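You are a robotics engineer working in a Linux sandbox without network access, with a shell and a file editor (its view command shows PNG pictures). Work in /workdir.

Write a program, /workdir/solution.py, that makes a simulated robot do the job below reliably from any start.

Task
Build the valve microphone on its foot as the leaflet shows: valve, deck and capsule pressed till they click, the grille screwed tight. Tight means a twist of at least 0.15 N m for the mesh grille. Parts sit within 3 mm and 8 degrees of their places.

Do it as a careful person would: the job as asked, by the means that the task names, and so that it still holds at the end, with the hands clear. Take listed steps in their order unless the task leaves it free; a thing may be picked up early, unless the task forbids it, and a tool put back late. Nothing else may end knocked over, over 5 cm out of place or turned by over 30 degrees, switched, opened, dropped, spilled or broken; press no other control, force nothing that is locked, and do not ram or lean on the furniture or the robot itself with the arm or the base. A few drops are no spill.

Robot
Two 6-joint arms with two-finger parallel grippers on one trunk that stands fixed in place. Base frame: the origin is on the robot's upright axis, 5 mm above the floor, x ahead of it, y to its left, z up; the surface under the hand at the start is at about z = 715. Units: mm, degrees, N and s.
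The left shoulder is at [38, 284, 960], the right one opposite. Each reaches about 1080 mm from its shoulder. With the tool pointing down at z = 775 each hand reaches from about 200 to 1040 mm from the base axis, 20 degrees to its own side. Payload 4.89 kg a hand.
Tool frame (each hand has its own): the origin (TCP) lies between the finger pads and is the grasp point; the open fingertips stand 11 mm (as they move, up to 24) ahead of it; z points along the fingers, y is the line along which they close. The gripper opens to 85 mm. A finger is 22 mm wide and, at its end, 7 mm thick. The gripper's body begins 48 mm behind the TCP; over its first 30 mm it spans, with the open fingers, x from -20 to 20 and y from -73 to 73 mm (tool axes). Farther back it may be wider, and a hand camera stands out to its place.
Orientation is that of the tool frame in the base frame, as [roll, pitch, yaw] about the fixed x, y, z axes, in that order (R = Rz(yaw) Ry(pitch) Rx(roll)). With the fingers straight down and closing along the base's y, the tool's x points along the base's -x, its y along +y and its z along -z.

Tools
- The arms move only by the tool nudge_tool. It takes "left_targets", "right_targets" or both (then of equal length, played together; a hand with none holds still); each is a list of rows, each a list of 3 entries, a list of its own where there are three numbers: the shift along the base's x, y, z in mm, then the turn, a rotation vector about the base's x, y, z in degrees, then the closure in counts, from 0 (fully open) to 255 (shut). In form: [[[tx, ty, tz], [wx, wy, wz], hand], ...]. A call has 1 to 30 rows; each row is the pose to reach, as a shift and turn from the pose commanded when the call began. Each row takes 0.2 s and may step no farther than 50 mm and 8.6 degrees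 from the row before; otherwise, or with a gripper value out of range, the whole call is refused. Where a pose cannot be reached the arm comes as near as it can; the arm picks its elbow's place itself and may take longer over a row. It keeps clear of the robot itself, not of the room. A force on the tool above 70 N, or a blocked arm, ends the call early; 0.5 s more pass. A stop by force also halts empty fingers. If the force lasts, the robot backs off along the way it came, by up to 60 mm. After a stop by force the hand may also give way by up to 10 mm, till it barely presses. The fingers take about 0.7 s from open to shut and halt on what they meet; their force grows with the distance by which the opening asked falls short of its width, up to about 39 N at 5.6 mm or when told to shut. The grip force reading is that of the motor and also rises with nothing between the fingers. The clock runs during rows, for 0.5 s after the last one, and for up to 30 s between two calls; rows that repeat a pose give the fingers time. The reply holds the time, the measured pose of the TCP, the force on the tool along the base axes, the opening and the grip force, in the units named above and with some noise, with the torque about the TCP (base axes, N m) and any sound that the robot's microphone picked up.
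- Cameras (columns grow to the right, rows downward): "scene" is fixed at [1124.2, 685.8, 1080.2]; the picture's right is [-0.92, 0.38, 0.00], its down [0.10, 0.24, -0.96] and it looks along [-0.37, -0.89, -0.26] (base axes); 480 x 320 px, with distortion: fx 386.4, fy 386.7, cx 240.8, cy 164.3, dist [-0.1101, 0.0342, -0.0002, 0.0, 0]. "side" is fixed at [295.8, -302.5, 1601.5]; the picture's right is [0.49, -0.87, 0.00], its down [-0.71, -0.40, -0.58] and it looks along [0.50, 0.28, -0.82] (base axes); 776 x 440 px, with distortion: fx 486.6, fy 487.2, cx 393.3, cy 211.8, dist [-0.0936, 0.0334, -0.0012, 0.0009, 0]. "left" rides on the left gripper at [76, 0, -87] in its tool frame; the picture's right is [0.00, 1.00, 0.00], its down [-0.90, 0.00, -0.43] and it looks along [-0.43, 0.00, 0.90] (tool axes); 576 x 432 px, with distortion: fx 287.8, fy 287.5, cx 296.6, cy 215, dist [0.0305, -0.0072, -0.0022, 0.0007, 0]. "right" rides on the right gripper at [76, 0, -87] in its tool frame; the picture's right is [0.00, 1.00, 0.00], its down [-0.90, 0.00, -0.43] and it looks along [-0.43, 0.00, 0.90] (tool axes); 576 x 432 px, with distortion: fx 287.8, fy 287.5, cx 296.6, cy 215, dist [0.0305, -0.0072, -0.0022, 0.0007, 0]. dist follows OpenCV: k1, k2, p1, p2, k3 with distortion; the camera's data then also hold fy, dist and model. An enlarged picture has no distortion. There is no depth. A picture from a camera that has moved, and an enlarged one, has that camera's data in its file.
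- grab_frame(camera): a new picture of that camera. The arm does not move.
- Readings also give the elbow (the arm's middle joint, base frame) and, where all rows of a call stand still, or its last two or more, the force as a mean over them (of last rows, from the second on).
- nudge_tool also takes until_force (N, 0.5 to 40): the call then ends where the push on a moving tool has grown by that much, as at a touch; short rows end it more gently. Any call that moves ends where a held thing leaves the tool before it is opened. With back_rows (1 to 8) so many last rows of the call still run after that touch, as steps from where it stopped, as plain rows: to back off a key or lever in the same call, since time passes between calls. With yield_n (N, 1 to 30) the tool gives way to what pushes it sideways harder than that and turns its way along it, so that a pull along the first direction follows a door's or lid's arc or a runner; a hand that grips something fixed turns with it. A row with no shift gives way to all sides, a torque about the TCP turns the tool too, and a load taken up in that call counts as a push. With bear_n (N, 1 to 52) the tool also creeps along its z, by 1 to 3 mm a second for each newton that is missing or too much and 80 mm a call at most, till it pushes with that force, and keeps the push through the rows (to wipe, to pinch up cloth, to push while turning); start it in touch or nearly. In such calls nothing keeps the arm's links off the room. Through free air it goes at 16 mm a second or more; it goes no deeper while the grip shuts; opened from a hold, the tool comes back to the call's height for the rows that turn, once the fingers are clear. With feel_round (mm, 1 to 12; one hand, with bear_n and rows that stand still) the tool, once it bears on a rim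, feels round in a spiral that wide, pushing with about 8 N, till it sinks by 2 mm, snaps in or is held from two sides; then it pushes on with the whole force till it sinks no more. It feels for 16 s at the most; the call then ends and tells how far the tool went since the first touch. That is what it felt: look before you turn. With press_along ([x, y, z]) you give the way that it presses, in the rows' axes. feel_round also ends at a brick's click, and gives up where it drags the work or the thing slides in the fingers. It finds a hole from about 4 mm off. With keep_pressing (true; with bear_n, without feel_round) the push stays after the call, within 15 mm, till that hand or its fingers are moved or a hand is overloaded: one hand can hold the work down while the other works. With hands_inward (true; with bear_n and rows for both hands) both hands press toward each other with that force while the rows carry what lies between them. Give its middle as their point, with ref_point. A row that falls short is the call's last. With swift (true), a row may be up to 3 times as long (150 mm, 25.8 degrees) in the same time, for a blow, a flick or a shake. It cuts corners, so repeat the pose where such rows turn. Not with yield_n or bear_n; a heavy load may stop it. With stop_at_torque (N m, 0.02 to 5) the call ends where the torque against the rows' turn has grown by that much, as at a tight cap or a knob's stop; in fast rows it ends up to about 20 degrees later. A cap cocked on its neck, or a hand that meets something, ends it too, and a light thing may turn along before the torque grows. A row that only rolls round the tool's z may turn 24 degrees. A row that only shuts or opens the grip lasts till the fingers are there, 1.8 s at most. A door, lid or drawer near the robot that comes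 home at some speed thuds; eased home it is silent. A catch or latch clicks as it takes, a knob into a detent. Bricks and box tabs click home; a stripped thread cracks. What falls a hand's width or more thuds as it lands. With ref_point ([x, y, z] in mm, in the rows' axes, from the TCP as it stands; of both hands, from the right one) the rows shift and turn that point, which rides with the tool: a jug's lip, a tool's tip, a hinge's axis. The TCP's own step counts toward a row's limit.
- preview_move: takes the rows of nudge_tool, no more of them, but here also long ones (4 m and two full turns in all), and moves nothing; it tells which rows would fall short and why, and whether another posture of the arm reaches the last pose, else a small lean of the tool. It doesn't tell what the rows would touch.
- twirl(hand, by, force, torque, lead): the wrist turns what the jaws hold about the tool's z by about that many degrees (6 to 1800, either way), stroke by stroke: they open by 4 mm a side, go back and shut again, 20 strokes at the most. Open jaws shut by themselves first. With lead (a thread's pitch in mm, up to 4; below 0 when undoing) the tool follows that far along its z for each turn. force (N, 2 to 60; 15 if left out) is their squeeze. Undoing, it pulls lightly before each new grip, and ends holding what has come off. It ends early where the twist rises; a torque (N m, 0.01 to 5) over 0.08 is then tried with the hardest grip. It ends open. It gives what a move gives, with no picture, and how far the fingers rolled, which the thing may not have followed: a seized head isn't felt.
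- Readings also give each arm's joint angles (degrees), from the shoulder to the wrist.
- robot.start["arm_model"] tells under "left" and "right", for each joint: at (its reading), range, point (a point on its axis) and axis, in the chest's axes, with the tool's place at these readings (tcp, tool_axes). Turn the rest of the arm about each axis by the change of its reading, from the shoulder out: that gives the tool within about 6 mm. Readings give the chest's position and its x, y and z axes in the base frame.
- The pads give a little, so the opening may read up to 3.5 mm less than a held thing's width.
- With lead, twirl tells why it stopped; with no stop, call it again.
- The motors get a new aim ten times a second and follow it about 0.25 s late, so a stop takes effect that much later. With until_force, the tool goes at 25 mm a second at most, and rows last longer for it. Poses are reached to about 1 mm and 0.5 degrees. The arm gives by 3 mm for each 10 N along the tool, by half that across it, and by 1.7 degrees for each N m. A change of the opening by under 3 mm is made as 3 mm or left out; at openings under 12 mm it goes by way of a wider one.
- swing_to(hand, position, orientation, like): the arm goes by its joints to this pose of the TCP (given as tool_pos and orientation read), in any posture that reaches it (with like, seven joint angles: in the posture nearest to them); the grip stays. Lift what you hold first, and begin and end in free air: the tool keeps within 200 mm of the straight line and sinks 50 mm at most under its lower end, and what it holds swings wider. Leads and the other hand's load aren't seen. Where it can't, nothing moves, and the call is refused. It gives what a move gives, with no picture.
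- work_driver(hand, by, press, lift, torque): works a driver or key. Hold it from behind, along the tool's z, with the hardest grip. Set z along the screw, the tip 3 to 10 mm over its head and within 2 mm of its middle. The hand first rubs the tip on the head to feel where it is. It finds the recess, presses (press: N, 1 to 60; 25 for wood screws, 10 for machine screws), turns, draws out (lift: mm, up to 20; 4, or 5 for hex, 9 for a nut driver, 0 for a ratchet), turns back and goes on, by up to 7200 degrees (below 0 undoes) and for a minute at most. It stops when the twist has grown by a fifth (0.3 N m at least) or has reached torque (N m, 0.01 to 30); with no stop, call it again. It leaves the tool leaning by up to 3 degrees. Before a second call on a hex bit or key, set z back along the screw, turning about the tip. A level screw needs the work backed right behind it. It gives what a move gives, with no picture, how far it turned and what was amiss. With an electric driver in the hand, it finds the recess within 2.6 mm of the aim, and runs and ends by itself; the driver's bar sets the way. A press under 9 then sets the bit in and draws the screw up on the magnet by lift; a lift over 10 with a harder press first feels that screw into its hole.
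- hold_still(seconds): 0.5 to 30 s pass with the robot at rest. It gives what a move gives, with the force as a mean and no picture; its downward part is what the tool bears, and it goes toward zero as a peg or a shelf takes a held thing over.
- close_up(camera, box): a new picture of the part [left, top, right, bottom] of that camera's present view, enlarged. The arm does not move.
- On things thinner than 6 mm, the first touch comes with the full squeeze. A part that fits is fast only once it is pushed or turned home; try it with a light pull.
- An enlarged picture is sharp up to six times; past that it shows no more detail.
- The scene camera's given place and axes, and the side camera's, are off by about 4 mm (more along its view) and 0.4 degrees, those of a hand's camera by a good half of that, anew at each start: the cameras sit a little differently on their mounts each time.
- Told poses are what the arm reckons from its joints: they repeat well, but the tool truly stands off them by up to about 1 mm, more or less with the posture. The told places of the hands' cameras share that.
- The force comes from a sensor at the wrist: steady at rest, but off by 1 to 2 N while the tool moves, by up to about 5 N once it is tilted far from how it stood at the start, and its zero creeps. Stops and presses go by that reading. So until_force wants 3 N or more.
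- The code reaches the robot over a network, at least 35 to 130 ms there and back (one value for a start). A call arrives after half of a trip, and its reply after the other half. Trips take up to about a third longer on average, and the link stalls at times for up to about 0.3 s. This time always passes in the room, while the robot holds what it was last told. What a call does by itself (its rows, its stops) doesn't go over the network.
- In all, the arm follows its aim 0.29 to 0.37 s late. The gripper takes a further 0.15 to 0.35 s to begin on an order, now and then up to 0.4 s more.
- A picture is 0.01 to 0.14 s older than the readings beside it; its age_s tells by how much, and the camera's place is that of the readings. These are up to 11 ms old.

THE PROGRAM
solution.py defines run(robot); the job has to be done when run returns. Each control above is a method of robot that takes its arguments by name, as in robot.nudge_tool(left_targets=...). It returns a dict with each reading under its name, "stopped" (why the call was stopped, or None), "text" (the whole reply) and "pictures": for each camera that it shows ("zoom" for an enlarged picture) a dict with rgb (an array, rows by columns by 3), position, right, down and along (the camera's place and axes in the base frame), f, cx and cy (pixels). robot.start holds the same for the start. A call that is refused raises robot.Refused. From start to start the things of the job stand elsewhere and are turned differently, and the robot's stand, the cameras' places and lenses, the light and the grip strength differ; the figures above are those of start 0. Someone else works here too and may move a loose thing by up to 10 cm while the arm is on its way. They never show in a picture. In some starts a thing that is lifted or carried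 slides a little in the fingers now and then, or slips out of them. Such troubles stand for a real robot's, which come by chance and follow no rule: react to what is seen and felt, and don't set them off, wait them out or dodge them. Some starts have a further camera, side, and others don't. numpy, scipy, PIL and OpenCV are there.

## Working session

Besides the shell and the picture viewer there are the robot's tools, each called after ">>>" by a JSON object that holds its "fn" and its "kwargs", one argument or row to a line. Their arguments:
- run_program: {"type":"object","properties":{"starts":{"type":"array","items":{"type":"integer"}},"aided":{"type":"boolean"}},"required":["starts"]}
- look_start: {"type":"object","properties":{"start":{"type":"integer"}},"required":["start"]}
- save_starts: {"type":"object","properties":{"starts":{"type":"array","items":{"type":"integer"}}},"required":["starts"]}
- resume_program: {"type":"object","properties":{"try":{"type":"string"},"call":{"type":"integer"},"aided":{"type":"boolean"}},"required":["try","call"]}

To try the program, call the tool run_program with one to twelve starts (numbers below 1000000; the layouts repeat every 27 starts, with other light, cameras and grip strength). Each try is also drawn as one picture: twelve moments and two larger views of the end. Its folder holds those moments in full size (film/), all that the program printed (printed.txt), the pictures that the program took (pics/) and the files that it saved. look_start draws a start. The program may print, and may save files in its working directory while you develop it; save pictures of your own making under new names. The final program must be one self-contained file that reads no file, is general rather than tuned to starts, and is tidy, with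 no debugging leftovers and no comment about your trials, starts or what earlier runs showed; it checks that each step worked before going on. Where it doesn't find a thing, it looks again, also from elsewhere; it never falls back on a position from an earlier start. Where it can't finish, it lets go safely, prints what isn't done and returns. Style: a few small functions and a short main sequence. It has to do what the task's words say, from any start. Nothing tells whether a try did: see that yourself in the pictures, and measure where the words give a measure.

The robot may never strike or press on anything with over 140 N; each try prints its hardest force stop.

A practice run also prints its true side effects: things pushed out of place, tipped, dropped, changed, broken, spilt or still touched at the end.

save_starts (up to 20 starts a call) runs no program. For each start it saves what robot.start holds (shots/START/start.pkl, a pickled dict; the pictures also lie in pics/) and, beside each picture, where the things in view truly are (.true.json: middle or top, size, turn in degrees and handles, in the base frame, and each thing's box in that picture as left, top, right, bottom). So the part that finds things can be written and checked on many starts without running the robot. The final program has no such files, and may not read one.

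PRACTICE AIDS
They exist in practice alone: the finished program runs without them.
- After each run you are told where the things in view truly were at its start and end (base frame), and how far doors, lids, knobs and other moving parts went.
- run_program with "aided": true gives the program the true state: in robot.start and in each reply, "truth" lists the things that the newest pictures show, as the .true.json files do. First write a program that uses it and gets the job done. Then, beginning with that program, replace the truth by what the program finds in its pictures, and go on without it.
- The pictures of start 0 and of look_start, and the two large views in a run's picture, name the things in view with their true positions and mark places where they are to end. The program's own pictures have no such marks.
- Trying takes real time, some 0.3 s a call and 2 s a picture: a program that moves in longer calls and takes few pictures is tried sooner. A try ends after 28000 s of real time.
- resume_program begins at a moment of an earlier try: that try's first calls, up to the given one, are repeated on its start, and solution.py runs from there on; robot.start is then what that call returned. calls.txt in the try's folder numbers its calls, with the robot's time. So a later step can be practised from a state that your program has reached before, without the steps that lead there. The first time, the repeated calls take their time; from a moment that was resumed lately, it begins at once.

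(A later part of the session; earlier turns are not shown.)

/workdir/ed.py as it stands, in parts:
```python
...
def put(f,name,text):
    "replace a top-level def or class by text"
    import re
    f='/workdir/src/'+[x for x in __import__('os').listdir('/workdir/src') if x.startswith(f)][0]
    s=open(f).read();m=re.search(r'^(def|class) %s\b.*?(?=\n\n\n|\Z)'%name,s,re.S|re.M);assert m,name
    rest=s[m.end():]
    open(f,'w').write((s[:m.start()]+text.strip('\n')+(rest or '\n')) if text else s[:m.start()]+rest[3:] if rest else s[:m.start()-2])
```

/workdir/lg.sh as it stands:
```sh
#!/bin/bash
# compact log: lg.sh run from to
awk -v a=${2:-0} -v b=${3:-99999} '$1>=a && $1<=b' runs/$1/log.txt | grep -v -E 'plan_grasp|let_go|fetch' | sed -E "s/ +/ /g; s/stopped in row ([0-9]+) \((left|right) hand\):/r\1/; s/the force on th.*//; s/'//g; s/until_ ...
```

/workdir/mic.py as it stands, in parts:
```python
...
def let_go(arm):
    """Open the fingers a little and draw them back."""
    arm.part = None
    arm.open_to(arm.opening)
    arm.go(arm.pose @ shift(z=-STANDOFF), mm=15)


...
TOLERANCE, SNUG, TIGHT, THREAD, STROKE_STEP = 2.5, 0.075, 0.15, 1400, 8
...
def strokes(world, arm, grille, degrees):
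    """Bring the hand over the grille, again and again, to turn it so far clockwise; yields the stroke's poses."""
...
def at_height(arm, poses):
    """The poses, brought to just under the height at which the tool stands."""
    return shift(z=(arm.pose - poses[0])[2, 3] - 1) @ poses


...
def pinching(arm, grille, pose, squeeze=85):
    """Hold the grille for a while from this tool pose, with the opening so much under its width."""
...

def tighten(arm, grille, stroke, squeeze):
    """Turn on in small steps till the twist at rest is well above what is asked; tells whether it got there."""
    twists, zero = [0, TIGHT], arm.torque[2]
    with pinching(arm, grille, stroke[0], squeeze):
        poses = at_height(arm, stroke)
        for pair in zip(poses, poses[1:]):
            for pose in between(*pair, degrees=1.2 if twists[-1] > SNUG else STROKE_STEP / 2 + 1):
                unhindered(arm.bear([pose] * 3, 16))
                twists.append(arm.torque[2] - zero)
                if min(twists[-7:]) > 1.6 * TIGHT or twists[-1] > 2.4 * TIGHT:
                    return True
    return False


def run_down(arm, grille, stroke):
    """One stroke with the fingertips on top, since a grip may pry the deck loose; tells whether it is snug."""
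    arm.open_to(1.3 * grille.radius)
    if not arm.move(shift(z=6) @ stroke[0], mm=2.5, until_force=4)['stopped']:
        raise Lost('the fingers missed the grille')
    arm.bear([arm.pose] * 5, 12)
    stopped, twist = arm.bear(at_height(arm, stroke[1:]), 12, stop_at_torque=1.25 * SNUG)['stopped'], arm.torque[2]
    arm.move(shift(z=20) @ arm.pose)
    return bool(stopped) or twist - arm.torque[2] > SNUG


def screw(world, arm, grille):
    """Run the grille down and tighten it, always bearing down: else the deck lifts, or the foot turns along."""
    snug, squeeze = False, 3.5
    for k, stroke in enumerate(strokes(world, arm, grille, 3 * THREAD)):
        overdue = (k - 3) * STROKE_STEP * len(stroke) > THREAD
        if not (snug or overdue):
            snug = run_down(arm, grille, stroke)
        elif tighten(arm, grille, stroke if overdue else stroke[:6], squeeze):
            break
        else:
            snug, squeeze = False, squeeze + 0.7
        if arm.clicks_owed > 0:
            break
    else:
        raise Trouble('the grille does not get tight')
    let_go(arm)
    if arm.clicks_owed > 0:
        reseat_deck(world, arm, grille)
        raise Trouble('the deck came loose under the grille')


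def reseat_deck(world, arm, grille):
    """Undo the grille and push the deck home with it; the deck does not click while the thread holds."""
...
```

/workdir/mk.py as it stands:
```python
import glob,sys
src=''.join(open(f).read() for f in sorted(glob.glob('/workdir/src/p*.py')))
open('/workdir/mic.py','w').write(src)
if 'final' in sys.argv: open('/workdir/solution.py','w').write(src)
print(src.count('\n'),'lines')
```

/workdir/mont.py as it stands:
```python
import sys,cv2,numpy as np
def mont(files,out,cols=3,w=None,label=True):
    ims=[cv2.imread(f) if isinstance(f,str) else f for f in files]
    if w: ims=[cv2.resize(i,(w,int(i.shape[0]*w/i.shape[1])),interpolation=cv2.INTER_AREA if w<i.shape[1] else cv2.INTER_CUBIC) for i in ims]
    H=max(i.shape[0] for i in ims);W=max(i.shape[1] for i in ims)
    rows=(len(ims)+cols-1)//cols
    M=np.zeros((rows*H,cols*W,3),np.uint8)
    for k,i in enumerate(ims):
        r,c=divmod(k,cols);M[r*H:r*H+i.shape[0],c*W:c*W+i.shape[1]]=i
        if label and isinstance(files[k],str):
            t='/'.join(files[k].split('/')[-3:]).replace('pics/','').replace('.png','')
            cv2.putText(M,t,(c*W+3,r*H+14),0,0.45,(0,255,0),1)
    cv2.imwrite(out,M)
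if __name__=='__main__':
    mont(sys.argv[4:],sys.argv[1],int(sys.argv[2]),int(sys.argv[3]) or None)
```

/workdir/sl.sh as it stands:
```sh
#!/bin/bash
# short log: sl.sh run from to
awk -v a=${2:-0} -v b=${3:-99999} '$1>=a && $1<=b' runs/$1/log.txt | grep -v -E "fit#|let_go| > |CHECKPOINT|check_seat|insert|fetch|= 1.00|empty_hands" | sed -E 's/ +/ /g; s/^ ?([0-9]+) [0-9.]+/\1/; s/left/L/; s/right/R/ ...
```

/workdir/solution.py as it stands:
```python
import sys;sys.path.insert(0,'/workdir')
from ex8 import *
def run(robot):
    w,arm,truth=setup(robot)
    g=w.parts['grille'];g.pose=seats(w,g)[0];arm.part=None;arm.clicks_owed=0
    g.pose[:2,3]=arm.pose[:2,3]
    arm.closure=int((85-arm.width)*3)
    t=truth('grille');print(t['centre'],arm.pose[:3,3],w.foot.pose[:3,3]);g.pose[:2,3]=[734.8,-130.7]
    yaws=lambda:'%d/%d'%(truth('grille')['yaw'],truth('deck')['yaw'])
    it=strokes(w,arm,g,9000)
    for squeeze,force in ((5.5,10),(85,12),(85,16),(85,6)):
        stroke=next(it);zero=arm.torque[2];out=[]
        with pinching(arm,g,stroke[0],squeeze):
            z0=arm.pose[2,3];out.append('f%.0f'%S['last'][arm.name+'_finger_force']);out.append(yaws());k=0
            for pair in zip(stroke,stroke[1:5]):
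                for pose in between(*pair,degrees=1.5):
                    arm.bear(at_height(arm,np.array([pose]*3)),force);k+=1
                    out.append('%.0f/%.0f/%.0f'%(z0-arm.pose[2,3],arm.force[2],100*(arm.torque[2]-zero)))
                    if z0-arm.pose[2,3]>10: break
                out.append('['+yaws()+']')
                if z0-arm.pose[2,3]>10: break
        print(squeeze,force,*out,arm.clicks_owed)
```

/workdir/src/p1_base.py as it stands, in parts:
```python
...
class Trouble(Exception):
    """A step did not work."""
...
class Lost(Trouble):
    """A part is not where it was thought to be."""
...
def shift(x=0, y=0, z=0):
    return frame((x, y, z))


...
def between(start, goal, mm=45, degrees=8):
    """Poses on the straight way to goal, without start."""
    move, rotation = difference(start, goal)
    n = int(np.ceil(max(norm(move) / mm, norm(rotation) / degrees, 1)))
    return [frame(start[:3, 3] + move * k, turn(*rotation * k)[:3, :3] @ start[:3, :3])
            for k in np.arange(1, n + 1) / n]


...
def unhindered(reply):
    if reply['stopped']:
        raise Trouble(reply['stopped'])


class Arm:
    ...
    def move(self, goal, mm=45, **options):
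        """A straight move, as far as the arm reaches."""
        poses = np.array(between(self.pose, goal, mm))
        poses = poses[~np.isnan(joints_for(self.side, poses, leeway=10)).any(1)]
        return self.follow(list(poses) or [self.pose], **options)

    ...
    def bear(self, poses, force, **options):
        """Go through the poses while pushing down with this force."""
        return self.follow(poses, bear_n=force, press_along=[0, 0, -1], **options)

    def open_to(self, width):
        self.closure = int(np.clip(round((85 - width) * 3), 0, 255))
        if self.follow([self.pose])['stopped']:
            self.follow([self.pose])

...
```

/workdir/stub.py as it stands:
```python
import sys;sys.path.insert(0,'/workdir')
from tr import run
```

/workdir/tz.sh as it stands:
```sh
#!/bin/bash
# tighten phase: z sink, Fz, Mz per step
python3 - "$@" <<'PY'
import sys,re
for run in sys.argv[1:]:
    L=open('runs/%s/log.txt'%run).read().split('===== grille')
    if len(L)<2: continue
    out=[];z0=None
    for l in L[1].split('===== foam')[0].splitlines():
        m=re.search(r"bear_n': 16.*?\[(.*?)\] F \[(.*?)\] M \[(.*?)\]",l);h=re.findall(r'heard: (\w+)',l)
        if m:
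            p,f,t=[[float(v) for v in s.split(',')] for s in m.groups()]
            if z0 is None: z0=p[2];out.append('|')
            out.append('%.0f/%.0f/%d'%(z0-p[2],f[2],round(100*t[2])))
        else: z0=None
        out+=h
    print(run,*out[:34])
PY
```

>>> {"fn": "resume_program", "kwargs": {
  "try": "084_start63",
  "call": 457,
  "aided": true
}}

```text
start 63: the program ran to its end; ended at 957 s after 146 calls; force stops 0; side effects: none; picture: runs/085_start63/film.png
truly, at the start (base frame, mm): transformer can middle [970.0, -68.0, 733.0], turned -158.0 degrees; round circuit card middle [642.0, -23.0, 717.0], turned -133.0 degrees; trim ring middle [621.0, -397.0, 715.0], turned -156.0 degrees; body tube middle [648.0, -274.0, 761.0], turned 172.0 degrees; foam windscreen middle [755.0, -263.0, 747.0], turned -132.0 degrees; miniature valve middle [806.0, -53.0, 743.0], turned -132.0 degrees; capsule deck middle [834.0, -171.0, 731.0], turned -117.0 degrees; microphone capsule middle [941.0, 24.0, 720.0], turned -170.0 degrees; mesh grille middle [557.0, -132.0, 734.0], turned 24.0 degrees; yellow duster middle [657.0, -491.0, 728.0], its own corners [[596.0, -562.0, 711.0], [654.0, -473.0, 711.0], [771.0, -463.0, 711.0], [652.0, -595.0, 711.0]], 30% lying open; microphone foot middle [736.0, -131.0, 784.0], turned -132.0 degrees; coiled lead middle [768.0, -681.0, 1121.0], turned -42.0 degrees; microphone job board middle [754.0, -148.0, 717.0], turned -132.0 degrees
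truly, at the end (base frame, mm): transformer can middle [741.0, -135.0, 779.0], turned 168.0 degrees; round circuit card middle [741.0, -135.0, 796.0], turned 166.0 degrees; trim ring middle [741.0, -135.0, 768.0], turned -173.0 degrees; body tube middle [741.0, -135.0, 811.0], turned 109.0 degrees; foam windscreen middle [755.0, -264.0, 747.0], turned -132.0 degrees; miniature valve middle [741.0, -136.0, 813.0], turned -166.0 degrees; capsule deck middle [741.0, -135.0, 849.0], turned 166.0 degrees; microphone capsule middle [741.0, -135.0, 860.0], turned 50.0 degrees; mesh grille middle [741.0, -135.0, 873.0], turned 41.0 degrees; microphone foot middle [741.0, -136.0, 784.0], turned 166.0 degrees; microphone job board middle [754.0, -148.0, 717.0], turned -132.0 degrees; capsule holder middle [878.0, -118.0, 727.0], turned -132.0 degrees; microphone leaflet middle [1054.0, -313.0, 843.0], turned -132.0 degrees; yellow duster middle [657.0, -491.0, 728.0], its own corners [[596.0, -562.0, 711.0], [654.0, -473.0, 711.0], [771.0, -463.0, 711.0], [652.0, -595.0, 711.0]], 30% lying open
[735.0, -132.0, 873.0] [ 733.5 -131.   930.9] [ 734.53 -130.59  723.82]
5.5 10 f21 122/-132 2/8/-5 4/8/-3 5/8/-3 6/9/-4 7/8/0 8/10/1 [122/-132] 9/8/1 9/10/13 9/10/11 9/11/10 10/9/11 10/9/11 [117/-132] 10/9/12 [115/-132] 0
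85 12 f59 115/-132 0/14/12 0/12/11 0/13/13 0/12/12 0/12/17 0/12/12 [107/-132] 0/11/15 0/11/15 0/12/16 0/13/31 0/12/45 1/12/39 [102/-133] 1/11/27 1/12/20 1/11/13 1/12/10 1/12/13 1/13/11 [97/-138] 1/12/5 1/12/-2 1/13/-5 0/13/-7 1/12/0 1/12/-2 [90/-145] 0
85 16 f59 91/-145 0/15/18 1/16/17 1/16/6 1/15/3 1/14/8 1/15/0 [88/-147] 2/15/-6 2/15/-6 2/17/6 3/15/18 3/15/18 3/17/23 [85/-150] 4/15/31 4/16/42 4/16/37 4/18/16 4/16/5 4/17/6 [79/-156] 4/17/3 4/16/7 4/15/13 4/16/15 5/16/11 5/15/11 [71/-164] 0
85 6 f59 71/-164 -0/5/7 -0/6/2 -1/6/2 -1/6/-2 -1/6/1 -1/6/9 [64/-171] -1/7/12 -0/7/10 -0/5/6 -0/6/3 -0/7/4 -0/7/-1 [56/-179] -0/6/1 -0/8/0 -0/6/13 0/5/17 0/7/16 0/6/10 [50/174] 0/6/10 1/6/4 0/6/0 1/5/0 1/7/4 0/6/7 [41/166] 0
```

```bash
cd /workdir && cat ed.py && python3 - <<'EOF'
from ed import *
put('p9','tighten','''def tighten(arm, grille, stroke, squeeze):
    """Turn on in small steps till the twist at rest is well above what is asked; tells how the grille then sits."""
    twists, zero = [TIGHT], arm.torque[2]
    with pinching(arm, grille, stroke[0], squeeze):
        for pair in zip(stroke, stroke[1:]):
            for pose in between(*pair, degrees=1.2 if twists[-1] > SNUG else STROKE_STEP / 2 + 1):
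                unhindered(arm.bear(at_height(arm, [pose] * 3), 14))
                twists.append(arm.torque[2] - zero)
                if min(twists[-4:]) > 1.6 * TIGHT or twists[-1] > 2 * TIGHT:
                    return 'tight'
                if arm.clicks_owed > 0 or (pose - arm.pose)[2, 3] > 4:
                    return 'snug'
    return 'snug' if max(twists[1:]) > SNUG else 'loose'
''')
put('p9','run_down','''def run_down(arm, grille, stroke):
    """One stroke with the fingertips on top, since a grip may pry the deck loose; tells how the grille then sits."""
    arm.open_to(1.3 * grille.radius)
    if not arm.move(shift(z=6) @ stroke[0], mm=2.5, until_force=4)['stopped']:
        raise Lost('the fingers missed the grille')
    arm.bear([arm.pose] * 5, 12)
    stopped, twist = arm.bear(at_height(arm, stroke[1:]), 12, stop_at_torque=1.25 * SNUG)['stopped'], arm.torque[2]
    arm.move(shift(z=20) @ arm.pose)
    return 'snug' if stopped or twist - arm.torque[2] > SNUG else 'loose'
''')
put('p9','screw','''def screw(world, arm, grille):
    """Run the grille down and tighten it with no more squeeze than it takes; bearing down keeps the foot still."""
    state, squeeze = 'loose', 3.5
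    for k, stroke in enumerate(strokes(world, arm, grille, 3 * THREAD)):
        overdue = (k - 3) * STROKE_STEP * len(stroke) > THREAD
        if state == 'loose' and not overdue:
            state = run_down(arm, grille, stroke)
        else:
            state = tighten(arm, grille, stroke if state == 'loose' else stroke[:6], squeeze)
            squeeze *= 1.7 if state == 'snug' else 1
        if state == 'tight' or arm.clicks_owed > 0:
            break
    else:
        raise Trouble('the grille does not get tight')
    let_go(arm)
    if arm.clicks_owed > 0:
        reseat_deck(world, arm, grille)
        raise Trouble('the deck came loose under the grille')
''')
EOF
python3 mk.py; cp stub.py solution.py; ./sl.sh 084_start70 263 400; W=150 ./lg.sh 084_start70 263 290 | cut -d' ' -f2,4-
```

```text
def sub(f,a,b):
    f='/workdir/src/'+[x for x in __import__('os').listdir('/workdir/src') if x.startswith(f)][0] if len(f)<4 else f
    s=open(f).read();assert s.count(a)==1,(f,s.count(a),a);open(f,'w').write(s.replace(a,b))
def put(f,name,text):
    "replace a top-level def or class by text"
    import re
    f='/workdir/src/'+[x for x in __import__('os').listdir('/workdir/src') if x.startswith(f)][0]
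    s=open(f).read();m=re.search(r'^(def|class) %s\b.*?(?=\n\n\n|\Z)'%name,s,re.S|re.M);assert m,name
    rest=s[m.end():]
    open(f,'w').write((s[:m.start()]+text.strip('\n')+(rest or '\n')) if text else s[:m.start()]+rest[3:] if rest else s[:m.start()-2])
1825 lines
263 ===== capsule|263 examine R capsule|269 pick R capsule 30/22 f1|275 !! Lost the fingers missed the capsule|280 find_parts|354 ===== capsule|354 !! Lost the capsule cannot be gripped where it seems to be|356 seek_foot R|369 find_parts
263 CHECKPOINT capsule MB 256 real 553
263 ===== capsule
263 examine right capsule
269 fit#86 fit_nearby capsule 2 0.86 [-0.35 -0.75 0.23] [-3.04 -0.45 -0.] sw 0.16
269 fit#88 fit_nearby capsule 2 0.37 [0.76 0.46 -6.16] [-3.12 -2.16 -0.] sw -0.68
269 fit#90 examine capsule 2 0.86 [-0.01 0.03 -0.01] [-0. -0. -0.] sw 0.21
269 pick right capsule grip(tilt 30 cost 22) 1.00
272 fit#91 pick capsule 1 0.87 [-0.07 -0.09 -0.09] [-0. -0. 0.] sw 0.17
272 fit#93 pick capsule 3 0.86 [-0.03 -0.02 -0.02] [-0. -0. 0.] sw 0.22
275 !! Lost the fingers missed the capsule
275 empty_hands
276 > l {} [479.1,300.0,1100.7] F [-0.1,0.3,1.2] M [-0.04,-0.03,0.0] w 85.2 r1 the held thing left the tool; the commanded pose is now the meas
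280 find_parts
```

>>> {"fn": "resume_program", "kwargs": {
  "try": "084_start63",
  "call": 400
}}

```text
start 63: the program ran to its end; ended at 937 s after 143 calls; force stops 0; side effects: none; picture: runs/086_start63/film.png
truly, at the start (base frame, mm): transformer can middle [970.0, -68.0, 733.0], turned -158.0 degrees; round circuit card middle [642.0, -23.0, 717.0], turned -133.0 degrees; trim ring middle [621.0, -397.0, 715.0], turned -156.0 degrees; body tube middle [648.0, -274.0, 761.0], turned 172.0 degrees; foam windscreen middle [755.0, -263.0, 747.0], turned -132.0 degrees; miniature valve middle [806.0, -53.0, 743.0], turned -132.0 degrees; capsule deck middle [834.0, -171.0, 731.0], turned -117.0 degrees; microphone capsule middle [941.0, 24.0, 720.0], turned -170.0 degrees; mesh grille middle [557.0, -132.0, 734.0], turned 24.0 degrees; yellow duster middle [657.0, -491.0, 728.0], its own corners [[596.0, -562.0, 711.0], [654.0, -473.0, 711.0], [771.0, -463.0, 711.0], [652.0, -595.0, 711.0]], 30% lying open; microphone foot middle [736.0, -131.0, 784.0], turned -132.0 degrees; coiled lead middle [768.0, -681.0, 1121.0], turned -42.0 degrees; microphone job board middle [754.0, -148.0, 717.0], turned -132.0 degrees
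truly, at the end (base frame, mm): transformer can middle [735.0, -131.0, 779.0], turned -128.0 degrees; round circuit card middle [736.0, -131.0, 796.0], turned -131.0 degrees; trim ring middle [735.0, -131.0, 768.0], turned -111.0 degrees; body tube middle [735.0, -132.0, 811.0], turned 170.0 degrees; foam windscreen middle [735.0, -131.0, 887.0], turned -134.0 degrees; miniature valve middle [736.0, -131.0, 813.0], turned -103.0 degrees; capsule deck middle [735.0, -132.0, 849.0], turned -133.0 degrees; microphone capsule middle [735.0, -132.0, 860.0], turned 111.0 degrees; mesh grille middle [735.0, -132.0, 873.0], turned 104.0 degrees; coiled lead middle [768.0, -681.0, 1121.0], turned -42.0 degrees
built 9 t 937.1 real 863 gril@401 foam@504 MB 157
```

```bash
cd /workdir && sed -i "s/bear_n': 16/bear_n': 14/" tz.sh && ./tz.sh 086_start63; ls runs/084_start70/dbg | grep -E "^0?(8[6-9]|9[0-5])" ; ls runs/084_start70/pics | sed -n '1,400p' | grep -E "^0?(26|27|28)"; ls runs/084_start70/*.pkl; cat src/p8_grasp.py
```

```text
086_start63 | 0/7/2 -2/11/0 0/11/-1 -6/15/18 -6/15/17 -6/14/17 -6/14/18 -6/14/19 -6/15/22 -6/14/23 -6/14/23 -6/14/18 pop snap | 0/15/22 0/14/22 0/14/23 0/13/55
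086_fit_nearby_capsule.jpg
087_fit_nearby_capsule.jpg
088_fit_nearby_capsule.jpg
089_examine_capsule.jpg
090_examine_capsule.jpg
091_pick_capsule.jpg
092_pick_capsule.jpg
093_pick_capsule.jpg
094_seek_foot_foot.jpg
095_seek_foot_foot.jpg
027_zoom.json
027_zoom.png
260_zoom.json
260_zoom.png
264_zoom.json
264_zoom.png
267_zoom.json
267_zoom.png
272_zoom.json
272_zoom.png
276_zoom.json
276_zoom.png
280_zoom.json
280_zoom.png
285_zoom.json
285_zoom.png
286_zoom.json
286_zoom.png
288_zoom.json
288_zoom.png
289_zoom.json
289_zoom.png
runs/084_start70/w275.pkl
runs/084_start70/w354.pkl
runs/084_start70/w442.pkl
runs/084_start70/w518.pkl


# ---------------------------------------------------------------- choosing grasps

# For each part: the radius that the pads hold, how near they may come to the end that lies away
# from the hand, whether that end is the part's top, and how little such a hold is liked.
HOLDS = {'can': [(10.54, 9.5, False, 0), (10.54, 14.8, False, 1), (10.54, 6, True, 1)],
         'card': [(11.8, 4.2, False, 0), (11.8, 8.5, False, 15), (19.67, 7, True, 1)],
         'valve': [(8.93, 18, False, 0), (8.93, 18, True, 1)],
         'deck': [(19.75, 2.5, False, 0), (19.75, 8, False, 10), (19.75, 13, False, 25), (19.75, 2.5, True, 1)],
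         'capsule': [(14.95, 8.6, False, 0), (14.95, 13, False, 15), (14.95, 2, True, 1)],
         'ring': [(24.2, 1.4, False, 0), (24.2, 1.4, True, 0), (24.2, 5, False, 20), (24.2, 5, True, 20)],
         'tube': [(24, 50, False, 0), (24, 50, True, 0)],
         'grille': [(24.28, 14, False, 0), (24.28, 22, True, 1)],
         'foam': [(29.47, 18, False, 0), (29.47, 24, True, 1)]}

# How the pads may lie on a part: the tool's tilt against the part's axis, where that axis crosses the
# pads (off their middle, and in from their end), and how little such a grip is liked.
TILTS = [(0, 0, 3.5, 0)] + [(sign * tilt, sign * aside, depth, cost) for tilt, aside, depth, cost in (
    (8, 2, 3.5, 1.5), (15, 3.75, 3.5, 3), (22, 5.5, 3.5, 4.5), (30, 7.5, 3.5, 6), (36, 7.5, 3.5, 7.5),
    (42, 7.5, 3.5, 9), (45, 0, 3.5, 13), (52, 7.5, 3.5, 15), (60, 0, 3.5, 20), (75, 0, 4, 25),
    (90, 0, 7, 30), (90, 0, 3, 35)) for sign in (1, -1)]
BEARINGS = np.array([turn(z=angle) for angle in np.arange(0, 360, 7.5)])
HALF_TURN = len(BEARINGS) // 2
NEVER, OPENING, STANDOFF = 1000, 11, 50

Grip = collections.namedtuple('Grip', 'pose width cost kind')


def pads_at(low, width, tilt, aside, depth):
    """The tool's pose in a part's frame, with the pads' lowest point at height low."""
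    height = low + 3.5 + (7.5 - abs(aside)) * abs(np.sin(np.radians(tilt)))
    return shift(z=height) @ DOWN @ turn(y=-tilt) @ shift(-aside, 0, depth - fingertip(width))


def end_for_end(part):
    return shift(z=part.height) @ turn(y=180)


def grips(part):
    """The ways to hold the part, each at bearing zero, the best first; the last of them are by its two ends."""
    options = []
    for (radius, low, top, extra), (*tilt, cost) in itertools.product(HOLDS[part.name], TILTS):
        width = 2 * radius * part.size
        pose = (end_for_end(part) if top else turn()) @ pads_at(low * part.size, width, *tilt)
        options.append(Grip(pose, width, cost + extra, (part.name, len(options))))
    for way in (90, -90) if part.height + OPENING < 85 else ():
        pose = shift(z=part.height / 2) @ turn(x=way) @ shift(z=0.65 * part.radius - fingertip(part.height))
        options.append(Grip(pose, part.height, 50, (part.name, len(options))))
    return sorted(options, key=lambda grip: grip.cost)


def awkwardness(world, arm, poses, width, rise, ignore=(), back=STANDOFF):
    """How tight it is to grip or let go at these tool poses, and to rise from there; NEVER if too tight."""
    backs = [poses @ shift(z=-z) for z in np.linspace(0, back, 4)]
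    rises = [shift(z=z) @ poses for z in np.linspace(0, rise, int(rise / 25) + 2)]
    joints = joints_for(arm.side, np.array(backs + rises))
    room = np.where(np.isnan(joints).any((0, 2)), 0, 20.0)
    for k, q in enumerate(joints):
        alive, opened = room > 1.5, k < len(backs) and width > 0
        if alive.any():
            room[alive] = np.minimum(room[alive], world.clearance(arm, q[alive], width + OPENING * opened, ignore))
    spare = np.nan_to_num(np.minimum(joints - JOINT_RANGE[0], JOINT_RANGE[1] - joints).min((0, 2)))
    lean = 1 + poses[:, 2, 2]
    failed = sum(norm((poses - pose) * (60, 60, 60, 1), axis=(1, 2)) < 40 for pose in world.mishaps)
    return np.where(room > 1.5, 40 / np.maximum(room, 1.5) + 30 / (3 + spare) + 30 * lean ** 2 + 20 * failed, NEVER)


def spins(pose):
    """The pose, turned about the vertical to all bearings."""
    return shift(*pose[:3, 3]) @ BEARINGS @ frame(axes=pose[:3, :3])


def on_foot(world, pose):
    return norm((pose - world.foot.pose)[:2, 3]) < world.foot.radius


def headroom(world, part, pose):
    """How far the part has to rise from this pose to be free."""
    lowest = apply(pose, part.rim)[:, 2].min()
    return max(45, on_foot(world, pose) * (world.foot.pose[2, 3] + world.foot.height + 20 - lowest))


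def plan_grasp(world, arm, part, goals):
    """The best grip with which the arm can take the part to one of these poses, however turned; else None."""
    chosen, outlooks = Grip(None, 0, NEVER, None), [outlook(world, part, spins(goal)) for goal in goals]
    for grip in grips(part):
        if grip.cost + 4 + np.min(outlooks) > chosen.cost:
            break
        taking = grip.cost + 3 * world.uses[grip.kind] ** 2 + awkwardness(
            world, arm, part.pose @ BEARINGS @ grip.pose, grip.width, headroom(world, part, part.pose), [part.name])
        for goal, later in zip(goals, outlooks):
            if taking.min() + later.min() + 2 > chosen.cost or (on_foot(world, goal) and abs(grip.pose[2, 2]) < 0.6):
                continue
            giving = later + awkwardness(world, arm, spins(goal) @ grip.pose, grip.width, headroom(world, part, goal),
                                         [part.name])
            keyed = part.spin_known and on_foot(world, goal)
            costs = taking + (np.minimum(giving, np.roll(giving, HALF_TURN)) if keyed else giving.min())
            if costs.min() < chosen.cost:
                chosen = grip._replace(pose=BEARINGS[costs.argmin()] @ grip.pose, cost=costs.min())
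    return chosen if chosen.cost < NEVER else None


def outlook(world, part, poses):
    """How awkward it would be to take the part up again from these poses, by its top, and to set it upright."""
    if abs(poses[0, 2, 2]) > 0.3:
        return np.zeros(len(poses))
    radius, low, *_ = np.multiply(HOLDS[part.name][0], part.size)
    poses = np.array([shift(*pose[:3, 3]) @ turn(z=bearing(pose[:3, 2])) @ turn(y=90) for pose in poses])
    ends = [turn(), end_for_end(part)][:1 + (part.name in REVERSIBLE)]
    holds = [end @ turn(z=spin) @ pads_at(low, 2 * radius, tilt, 0, 3.5)
             for end in ends for spin in (0, 180) for tilt in (45, -45)]
    return np.min([awkwardness(world, world.builder, poses @ hold, 2 * radius, 45, [part.name, *SIDES])
                   for hold in holds], 0).clip(0, 100)


def seats(world, part):
    """The poses in which the part belongs on the foot, but for a turn about its axis."""
    seat = world.foot.pose @ shift(z=SEATS[part.name][0] * part.size)
    return [seat, seat @ end_for_end(part)] if part.name in REVERSIBLE else [seat]


def free_spots(world, arm, part):
    """A few places on the bench where this arm can put the part down and the building arm has room."""
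    spots = world.foot.pose[:3, 3] + grid(400, 20)
    spots = spots[[cv2.pointPolygonTest(world.ground, spot[:2].tolist(), False) > 0 for spot in spots]]
    spots[:, 2] = world.level(spots)
    spots = spots[(world.level(spots[:, None] + grid(1, 2) * (part.reach + 6)) == spots[:, 2:]).all(1)]
    room = np.min([norm((spots - other.middle)[:, :2], axis=1) - other.reach for other in world.others(part)], 0)
    merit = np.minimum(room - part.radius, 90)
    above = np.array([shift(*spot + UP * 60) @ BEARINGS[::12] @ DOWN for spot in spots])
    for worker in {arm, world.builder}:
        joints = joints_for(worker.side, above)
        merit += np.clip(world.clearance(worker, joints, ignore=[*SIDES, *BODIES]).max(1), -20, 30)
        merit -= 0.1 * np.maximum(norm(spots - arm_base(worker.side), axis=1) - 750, 0)
    chosen = []
    for spot in spots[np.argsort(-merit)]:
        if all(norm(spot - other) > 70 for other in chosen):
            chosen.append(spot)
    return chosen[:3]


def rests(part):
    """The tilts at which the part may be put down: upright, or on its side; from there a card falls upright."""
    side = 65 if part.name == 'card' else 90
    return (0,), (side, -side)


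def stands(world, arm, part, tilts):
    """Poses at free spots in which the part rests with its axis tilted by so much."""
    poses = [turn(y=tilt) @ shift(z=-part.height / 2) for tilt in tilts]
    return [shift(*spot - UP * apply(pose, part.rim)[:, 2].min()) @ pose
            for spot in free_spots(world, arm, part) for pose in poses]
```

View /workdir/runs/084_start70/film.png

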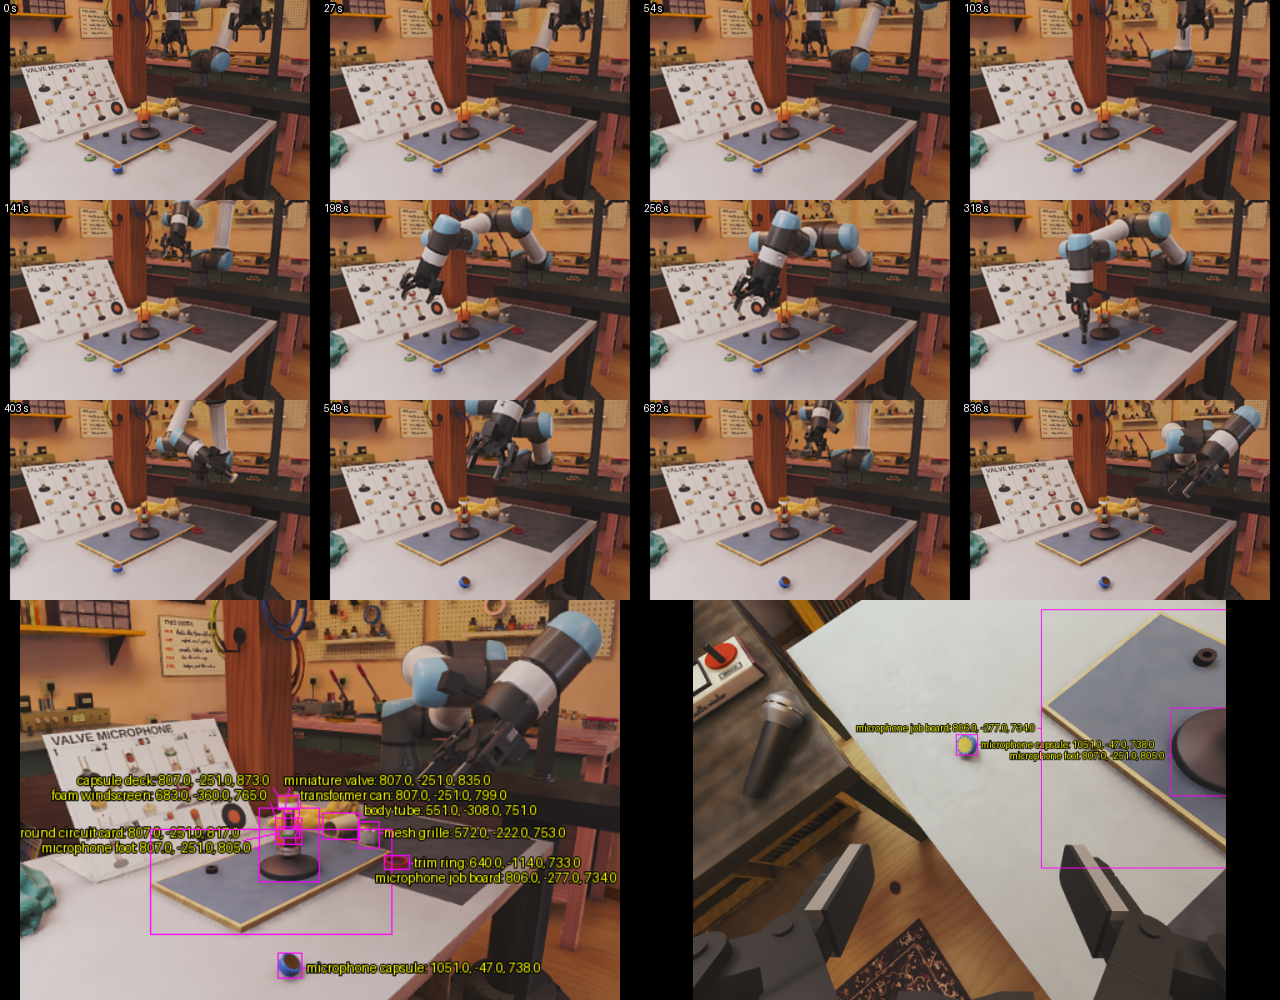

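```bash
cd /workdir && sed -n 268,282p runs/084_start70/calls.txt | cut -c1-150; python3 mont.py v/m1.png 2 560 runs/084_start70/dbg/091_pick_capsule.jpg runs/084_start70/pics/276_zoom.png runs/084_start70/pics/280_zoom.png runs/084_start70/pics/285_zoom.png; cat dev.py | head -90
```

```text
268 433.5 s nudge_tool
269 433.7 s close_up
270 435.9 s nudge_tool
271 440.6 s nudge_tool
272 440.8 s close_up
273 442.6 s nudge_tool
274 445.6 s nudge_tool
275 447.3 s nudge_tool
276 447.9 s nudge_tool
277 448.8 s nudge_tool
278 450.4 s nudge_tool
279 451.9 s nudge_tool
280 453.4 s nudge_tool
281 457.5 s nudge_tool
282 457.6 s close_up
import os,re,pickle,glob,json,numpy as np,cv2
import mic
from mic import *
np.set_printoptions(suppress=True,linewidth=200,precision=2)
def start_no(): return int(re.search(r'start(\d+)',os.getcwd()).group(1))
def short(n): return {'windscreen':'foam'}.get(n.split()[-1],n.split()[-1])
def truth_of(s):
    th={}
    for f in glob.glob(f'/workdir/shots/{s}/pics/*.true.json'):
        for t in json.load(open(f))['things']: th[short(t['name'])]=t
    f=f'/workdir/runs/008_start{s}/out.pkl'
    if os.path.exists(f):
        for k,t in pickle.load(open(f,'rb'))[0].items(): th.setdefault(short(k),t)
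    return th
N=[0]
def show(view,parts,tag,hiders=(),width=None):
    im=(np.sqrt(view.rgb[...,::-1]/255)*255).astype('u1').copy()
    for p in parts:
        e=visible_edges(p,view,hiders,width)
        if len(e)==0: continue
        uv,n=view.trace(inv(view.pose)@p.pose,e)
        for q in uv: cv2.circle(im,tuple(np.round(q*16).astype(int).clip(-9999,99999).tolist()),10,(0,255,0),-1,cv2.LINE_AA,4)
    cv2.putText(im,tag,(3,14),0,.5,(0,255,255),1)
    os.makedirs('dbg',exist_ok=True);N[0]+=1;cv2.imwrite(f'dbg/{N[0]:03d}_{tag.split()[0]}.jpg',im)
def aim(arm,point,axes,distance):
    "tool pose with these axes whose camera looks at point"
    return frame(point-axes[:3,:3]@(arm.eye[:3,3]+distance*arm.eye[:3,2]),axes[:3,:3])
class Count:
    "robot proxy that knows the time of the last reply"
    def __init__(s,r): s.r=r;s.start=r.start;s.Refused=r.Refused;s.n=0
    def __getattr__(s,k):
        f=getattr(s.r,k)
        def g(**a): s.n+=1;return f(**a)
        return g
def save(robot,world,tag,*more):
    r=robot.hold_still(seconds=.5)
    for a in world.arms: a.robot=None
    os.makedirs('/workdir/ck',exist_ok=True)
    pickle.dump((world,more),open(f'/workdir/ck/{start_no()}_{r["time"]}.pkl','wb'))
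    for a in world.arms: a.robot=robot
    print('CHECKPOINT',tag,'call',robot.n,'t',r['time'],flush=True)
def load(robot):
    t=robot.start['time'];f=min(glob.glob(f'/workdir/ck/{start_no()}_*.pkl'),key=lambda f:abs(float(f[:-4].split('_')[-1])-t))
    print('loaded',f,t);world,more=pickle.load(open(f,'rb'))
    for a in world.arms: a.robot=robot;a.read(robot.start)
    return world,more
def _get(v):
    d={k:x for k,x in v.__dict__.items() if k in('rgb','matrix','tool','eye','f','centre','size')};d['rgb']=cv2.imencode('.png',v.rgb)[1];return d
def _lget(l): return l.args
def _lset(l,a): l.__init__((a["x"],0),a["opaque"],a["profile"],1) if isinstance(a,dict) else l.__init__(a[0] if isinstance(a[0],tuple) else (a[0],0),*a[1:])
_linit=Lathe.__init__
def _linit2(l,*a): _linit(l,*a);l.args=a
Lathe.__init__=_linit2;Lathe.__getstate__=_lget;Lathe.__setstate__=_lset
def _set(v,d): v.__dict__.update(d);v.rgb=cv2.imdecode(d['rgb'],1)
View.__getstate__=_get;View.__setstate__=_set
def _cget(c): return {k:x for k,x in c.__dict__.items() if k!='field'}
def _cset(c,d): c.__dict__.update(d);c.field=c.CELL*distance_field(c.solid)
Clutter.__getstate__=_cget;Clutter.__setstate__=_cset
def _aget(a): return {k:x for k,x in a.__dict__.items() if k!='robot'}
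Arm.__getstate__=_aget
def true_foot(T):
    v=T['valve'];return frame(v['centre'][:2]+[v['foot_top_z'][0]])@turn(z=v['yaw'])@shift(105)
def offline(n,k=None):
    w=pickle.load(open(f'/workdir/data/y{n}.pkl','rb'));m=pickle.load(open(f'/workdir/data/m{n}.pkl','rb'));w.margin=0
    for a,q in zip(w.arms,m['joints']): a.part=None;a.pose=chain(a.side,q)[0]
    w.builder=w.arms[m['k'] if k is None else k]
    w.parts={k:Part(k,p.size,p.pose) for k,p in w.parts.items()};redraw(w)
    pose, half = w.board
    w.ground = cv2.convexHull(np.float32([*apply(pose, grid(1, 2) * (*half, 0)), *(part.middle for part in w.parts.values())])[:, :2].copy())
    for part in w.others(w.foot):
        up=part.pose[2,:3];part.pose=part.pose@turn(z=np.degrees(np.arctan2(up[1], up[0])))
    return w
def blame(w,arm,q,width,ignore):
    c,r=robot_balls(arm.side,q,width);d={'floor':w.floor(c)-r,'clutter':w.clutter.distance(c)-r-6.3}
    for p in w.parts.values():
        if p.name not in ignore: d[p.name]=p.distance(c)-r
    k=min(d,key=lambda k:d[k].min());i=d[k].argmin();return k,round(float(d[k][i]),1),int(r[i]),c[i].round().tolist()
def topmap(w,tag=''):
    h=w.clutter.solid.sum(-1)*10+w.clutter.CORNER[2]-w.table
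    im=cv2.applyColorMap((h.clip(0,400)/400*255).astype('u1'),cv2.COLORMAP_JET);im[h<10]=40
    im=cv2.resize(im,None,fx=4,fy=4,interpolation=cv2.INTER_NEAREST)
    px=lambda p:tuple(((np.array(p[:2])-w.clutter.CORNER[:2]+5)*.4).astype(int)[::-1].tolist())
    if w.board: cv2.polylines(im,[np.array([px(p) for p in apply(w.board[0],grid(1,2)[[0,1,3,2]]*(*w.board[1],0))])],True,(200,200,200))
    for p in w.parts.values(): cv2.circle(im,px(p.middle),int(p.radius*.4),(255,255,255))
    im=im[::-1,::-1].copy();H,W=im.shape[:2]
    for p in w.parts.values(): u,v=px(p.middle);cv2.putText(im,p.name[:3],(W-u+6,H-v),0,.35,(0,255,255))
    for y in range(-800,801,200): u,v=px((220,y));cv2.putText(im,str(y),(W-u-10,H-v),0,.35,(255,255,255))
    for x in range(400,1300,200): u,v=px((x,680));cv2.putText(im,str(x),(W-u,H-v),0,.35,(255,255,255))
    cv2.putText(im,tag,(130,20),0,.7,(255,255,255),2);return im[:,120:-40]
Part.handled=False
```

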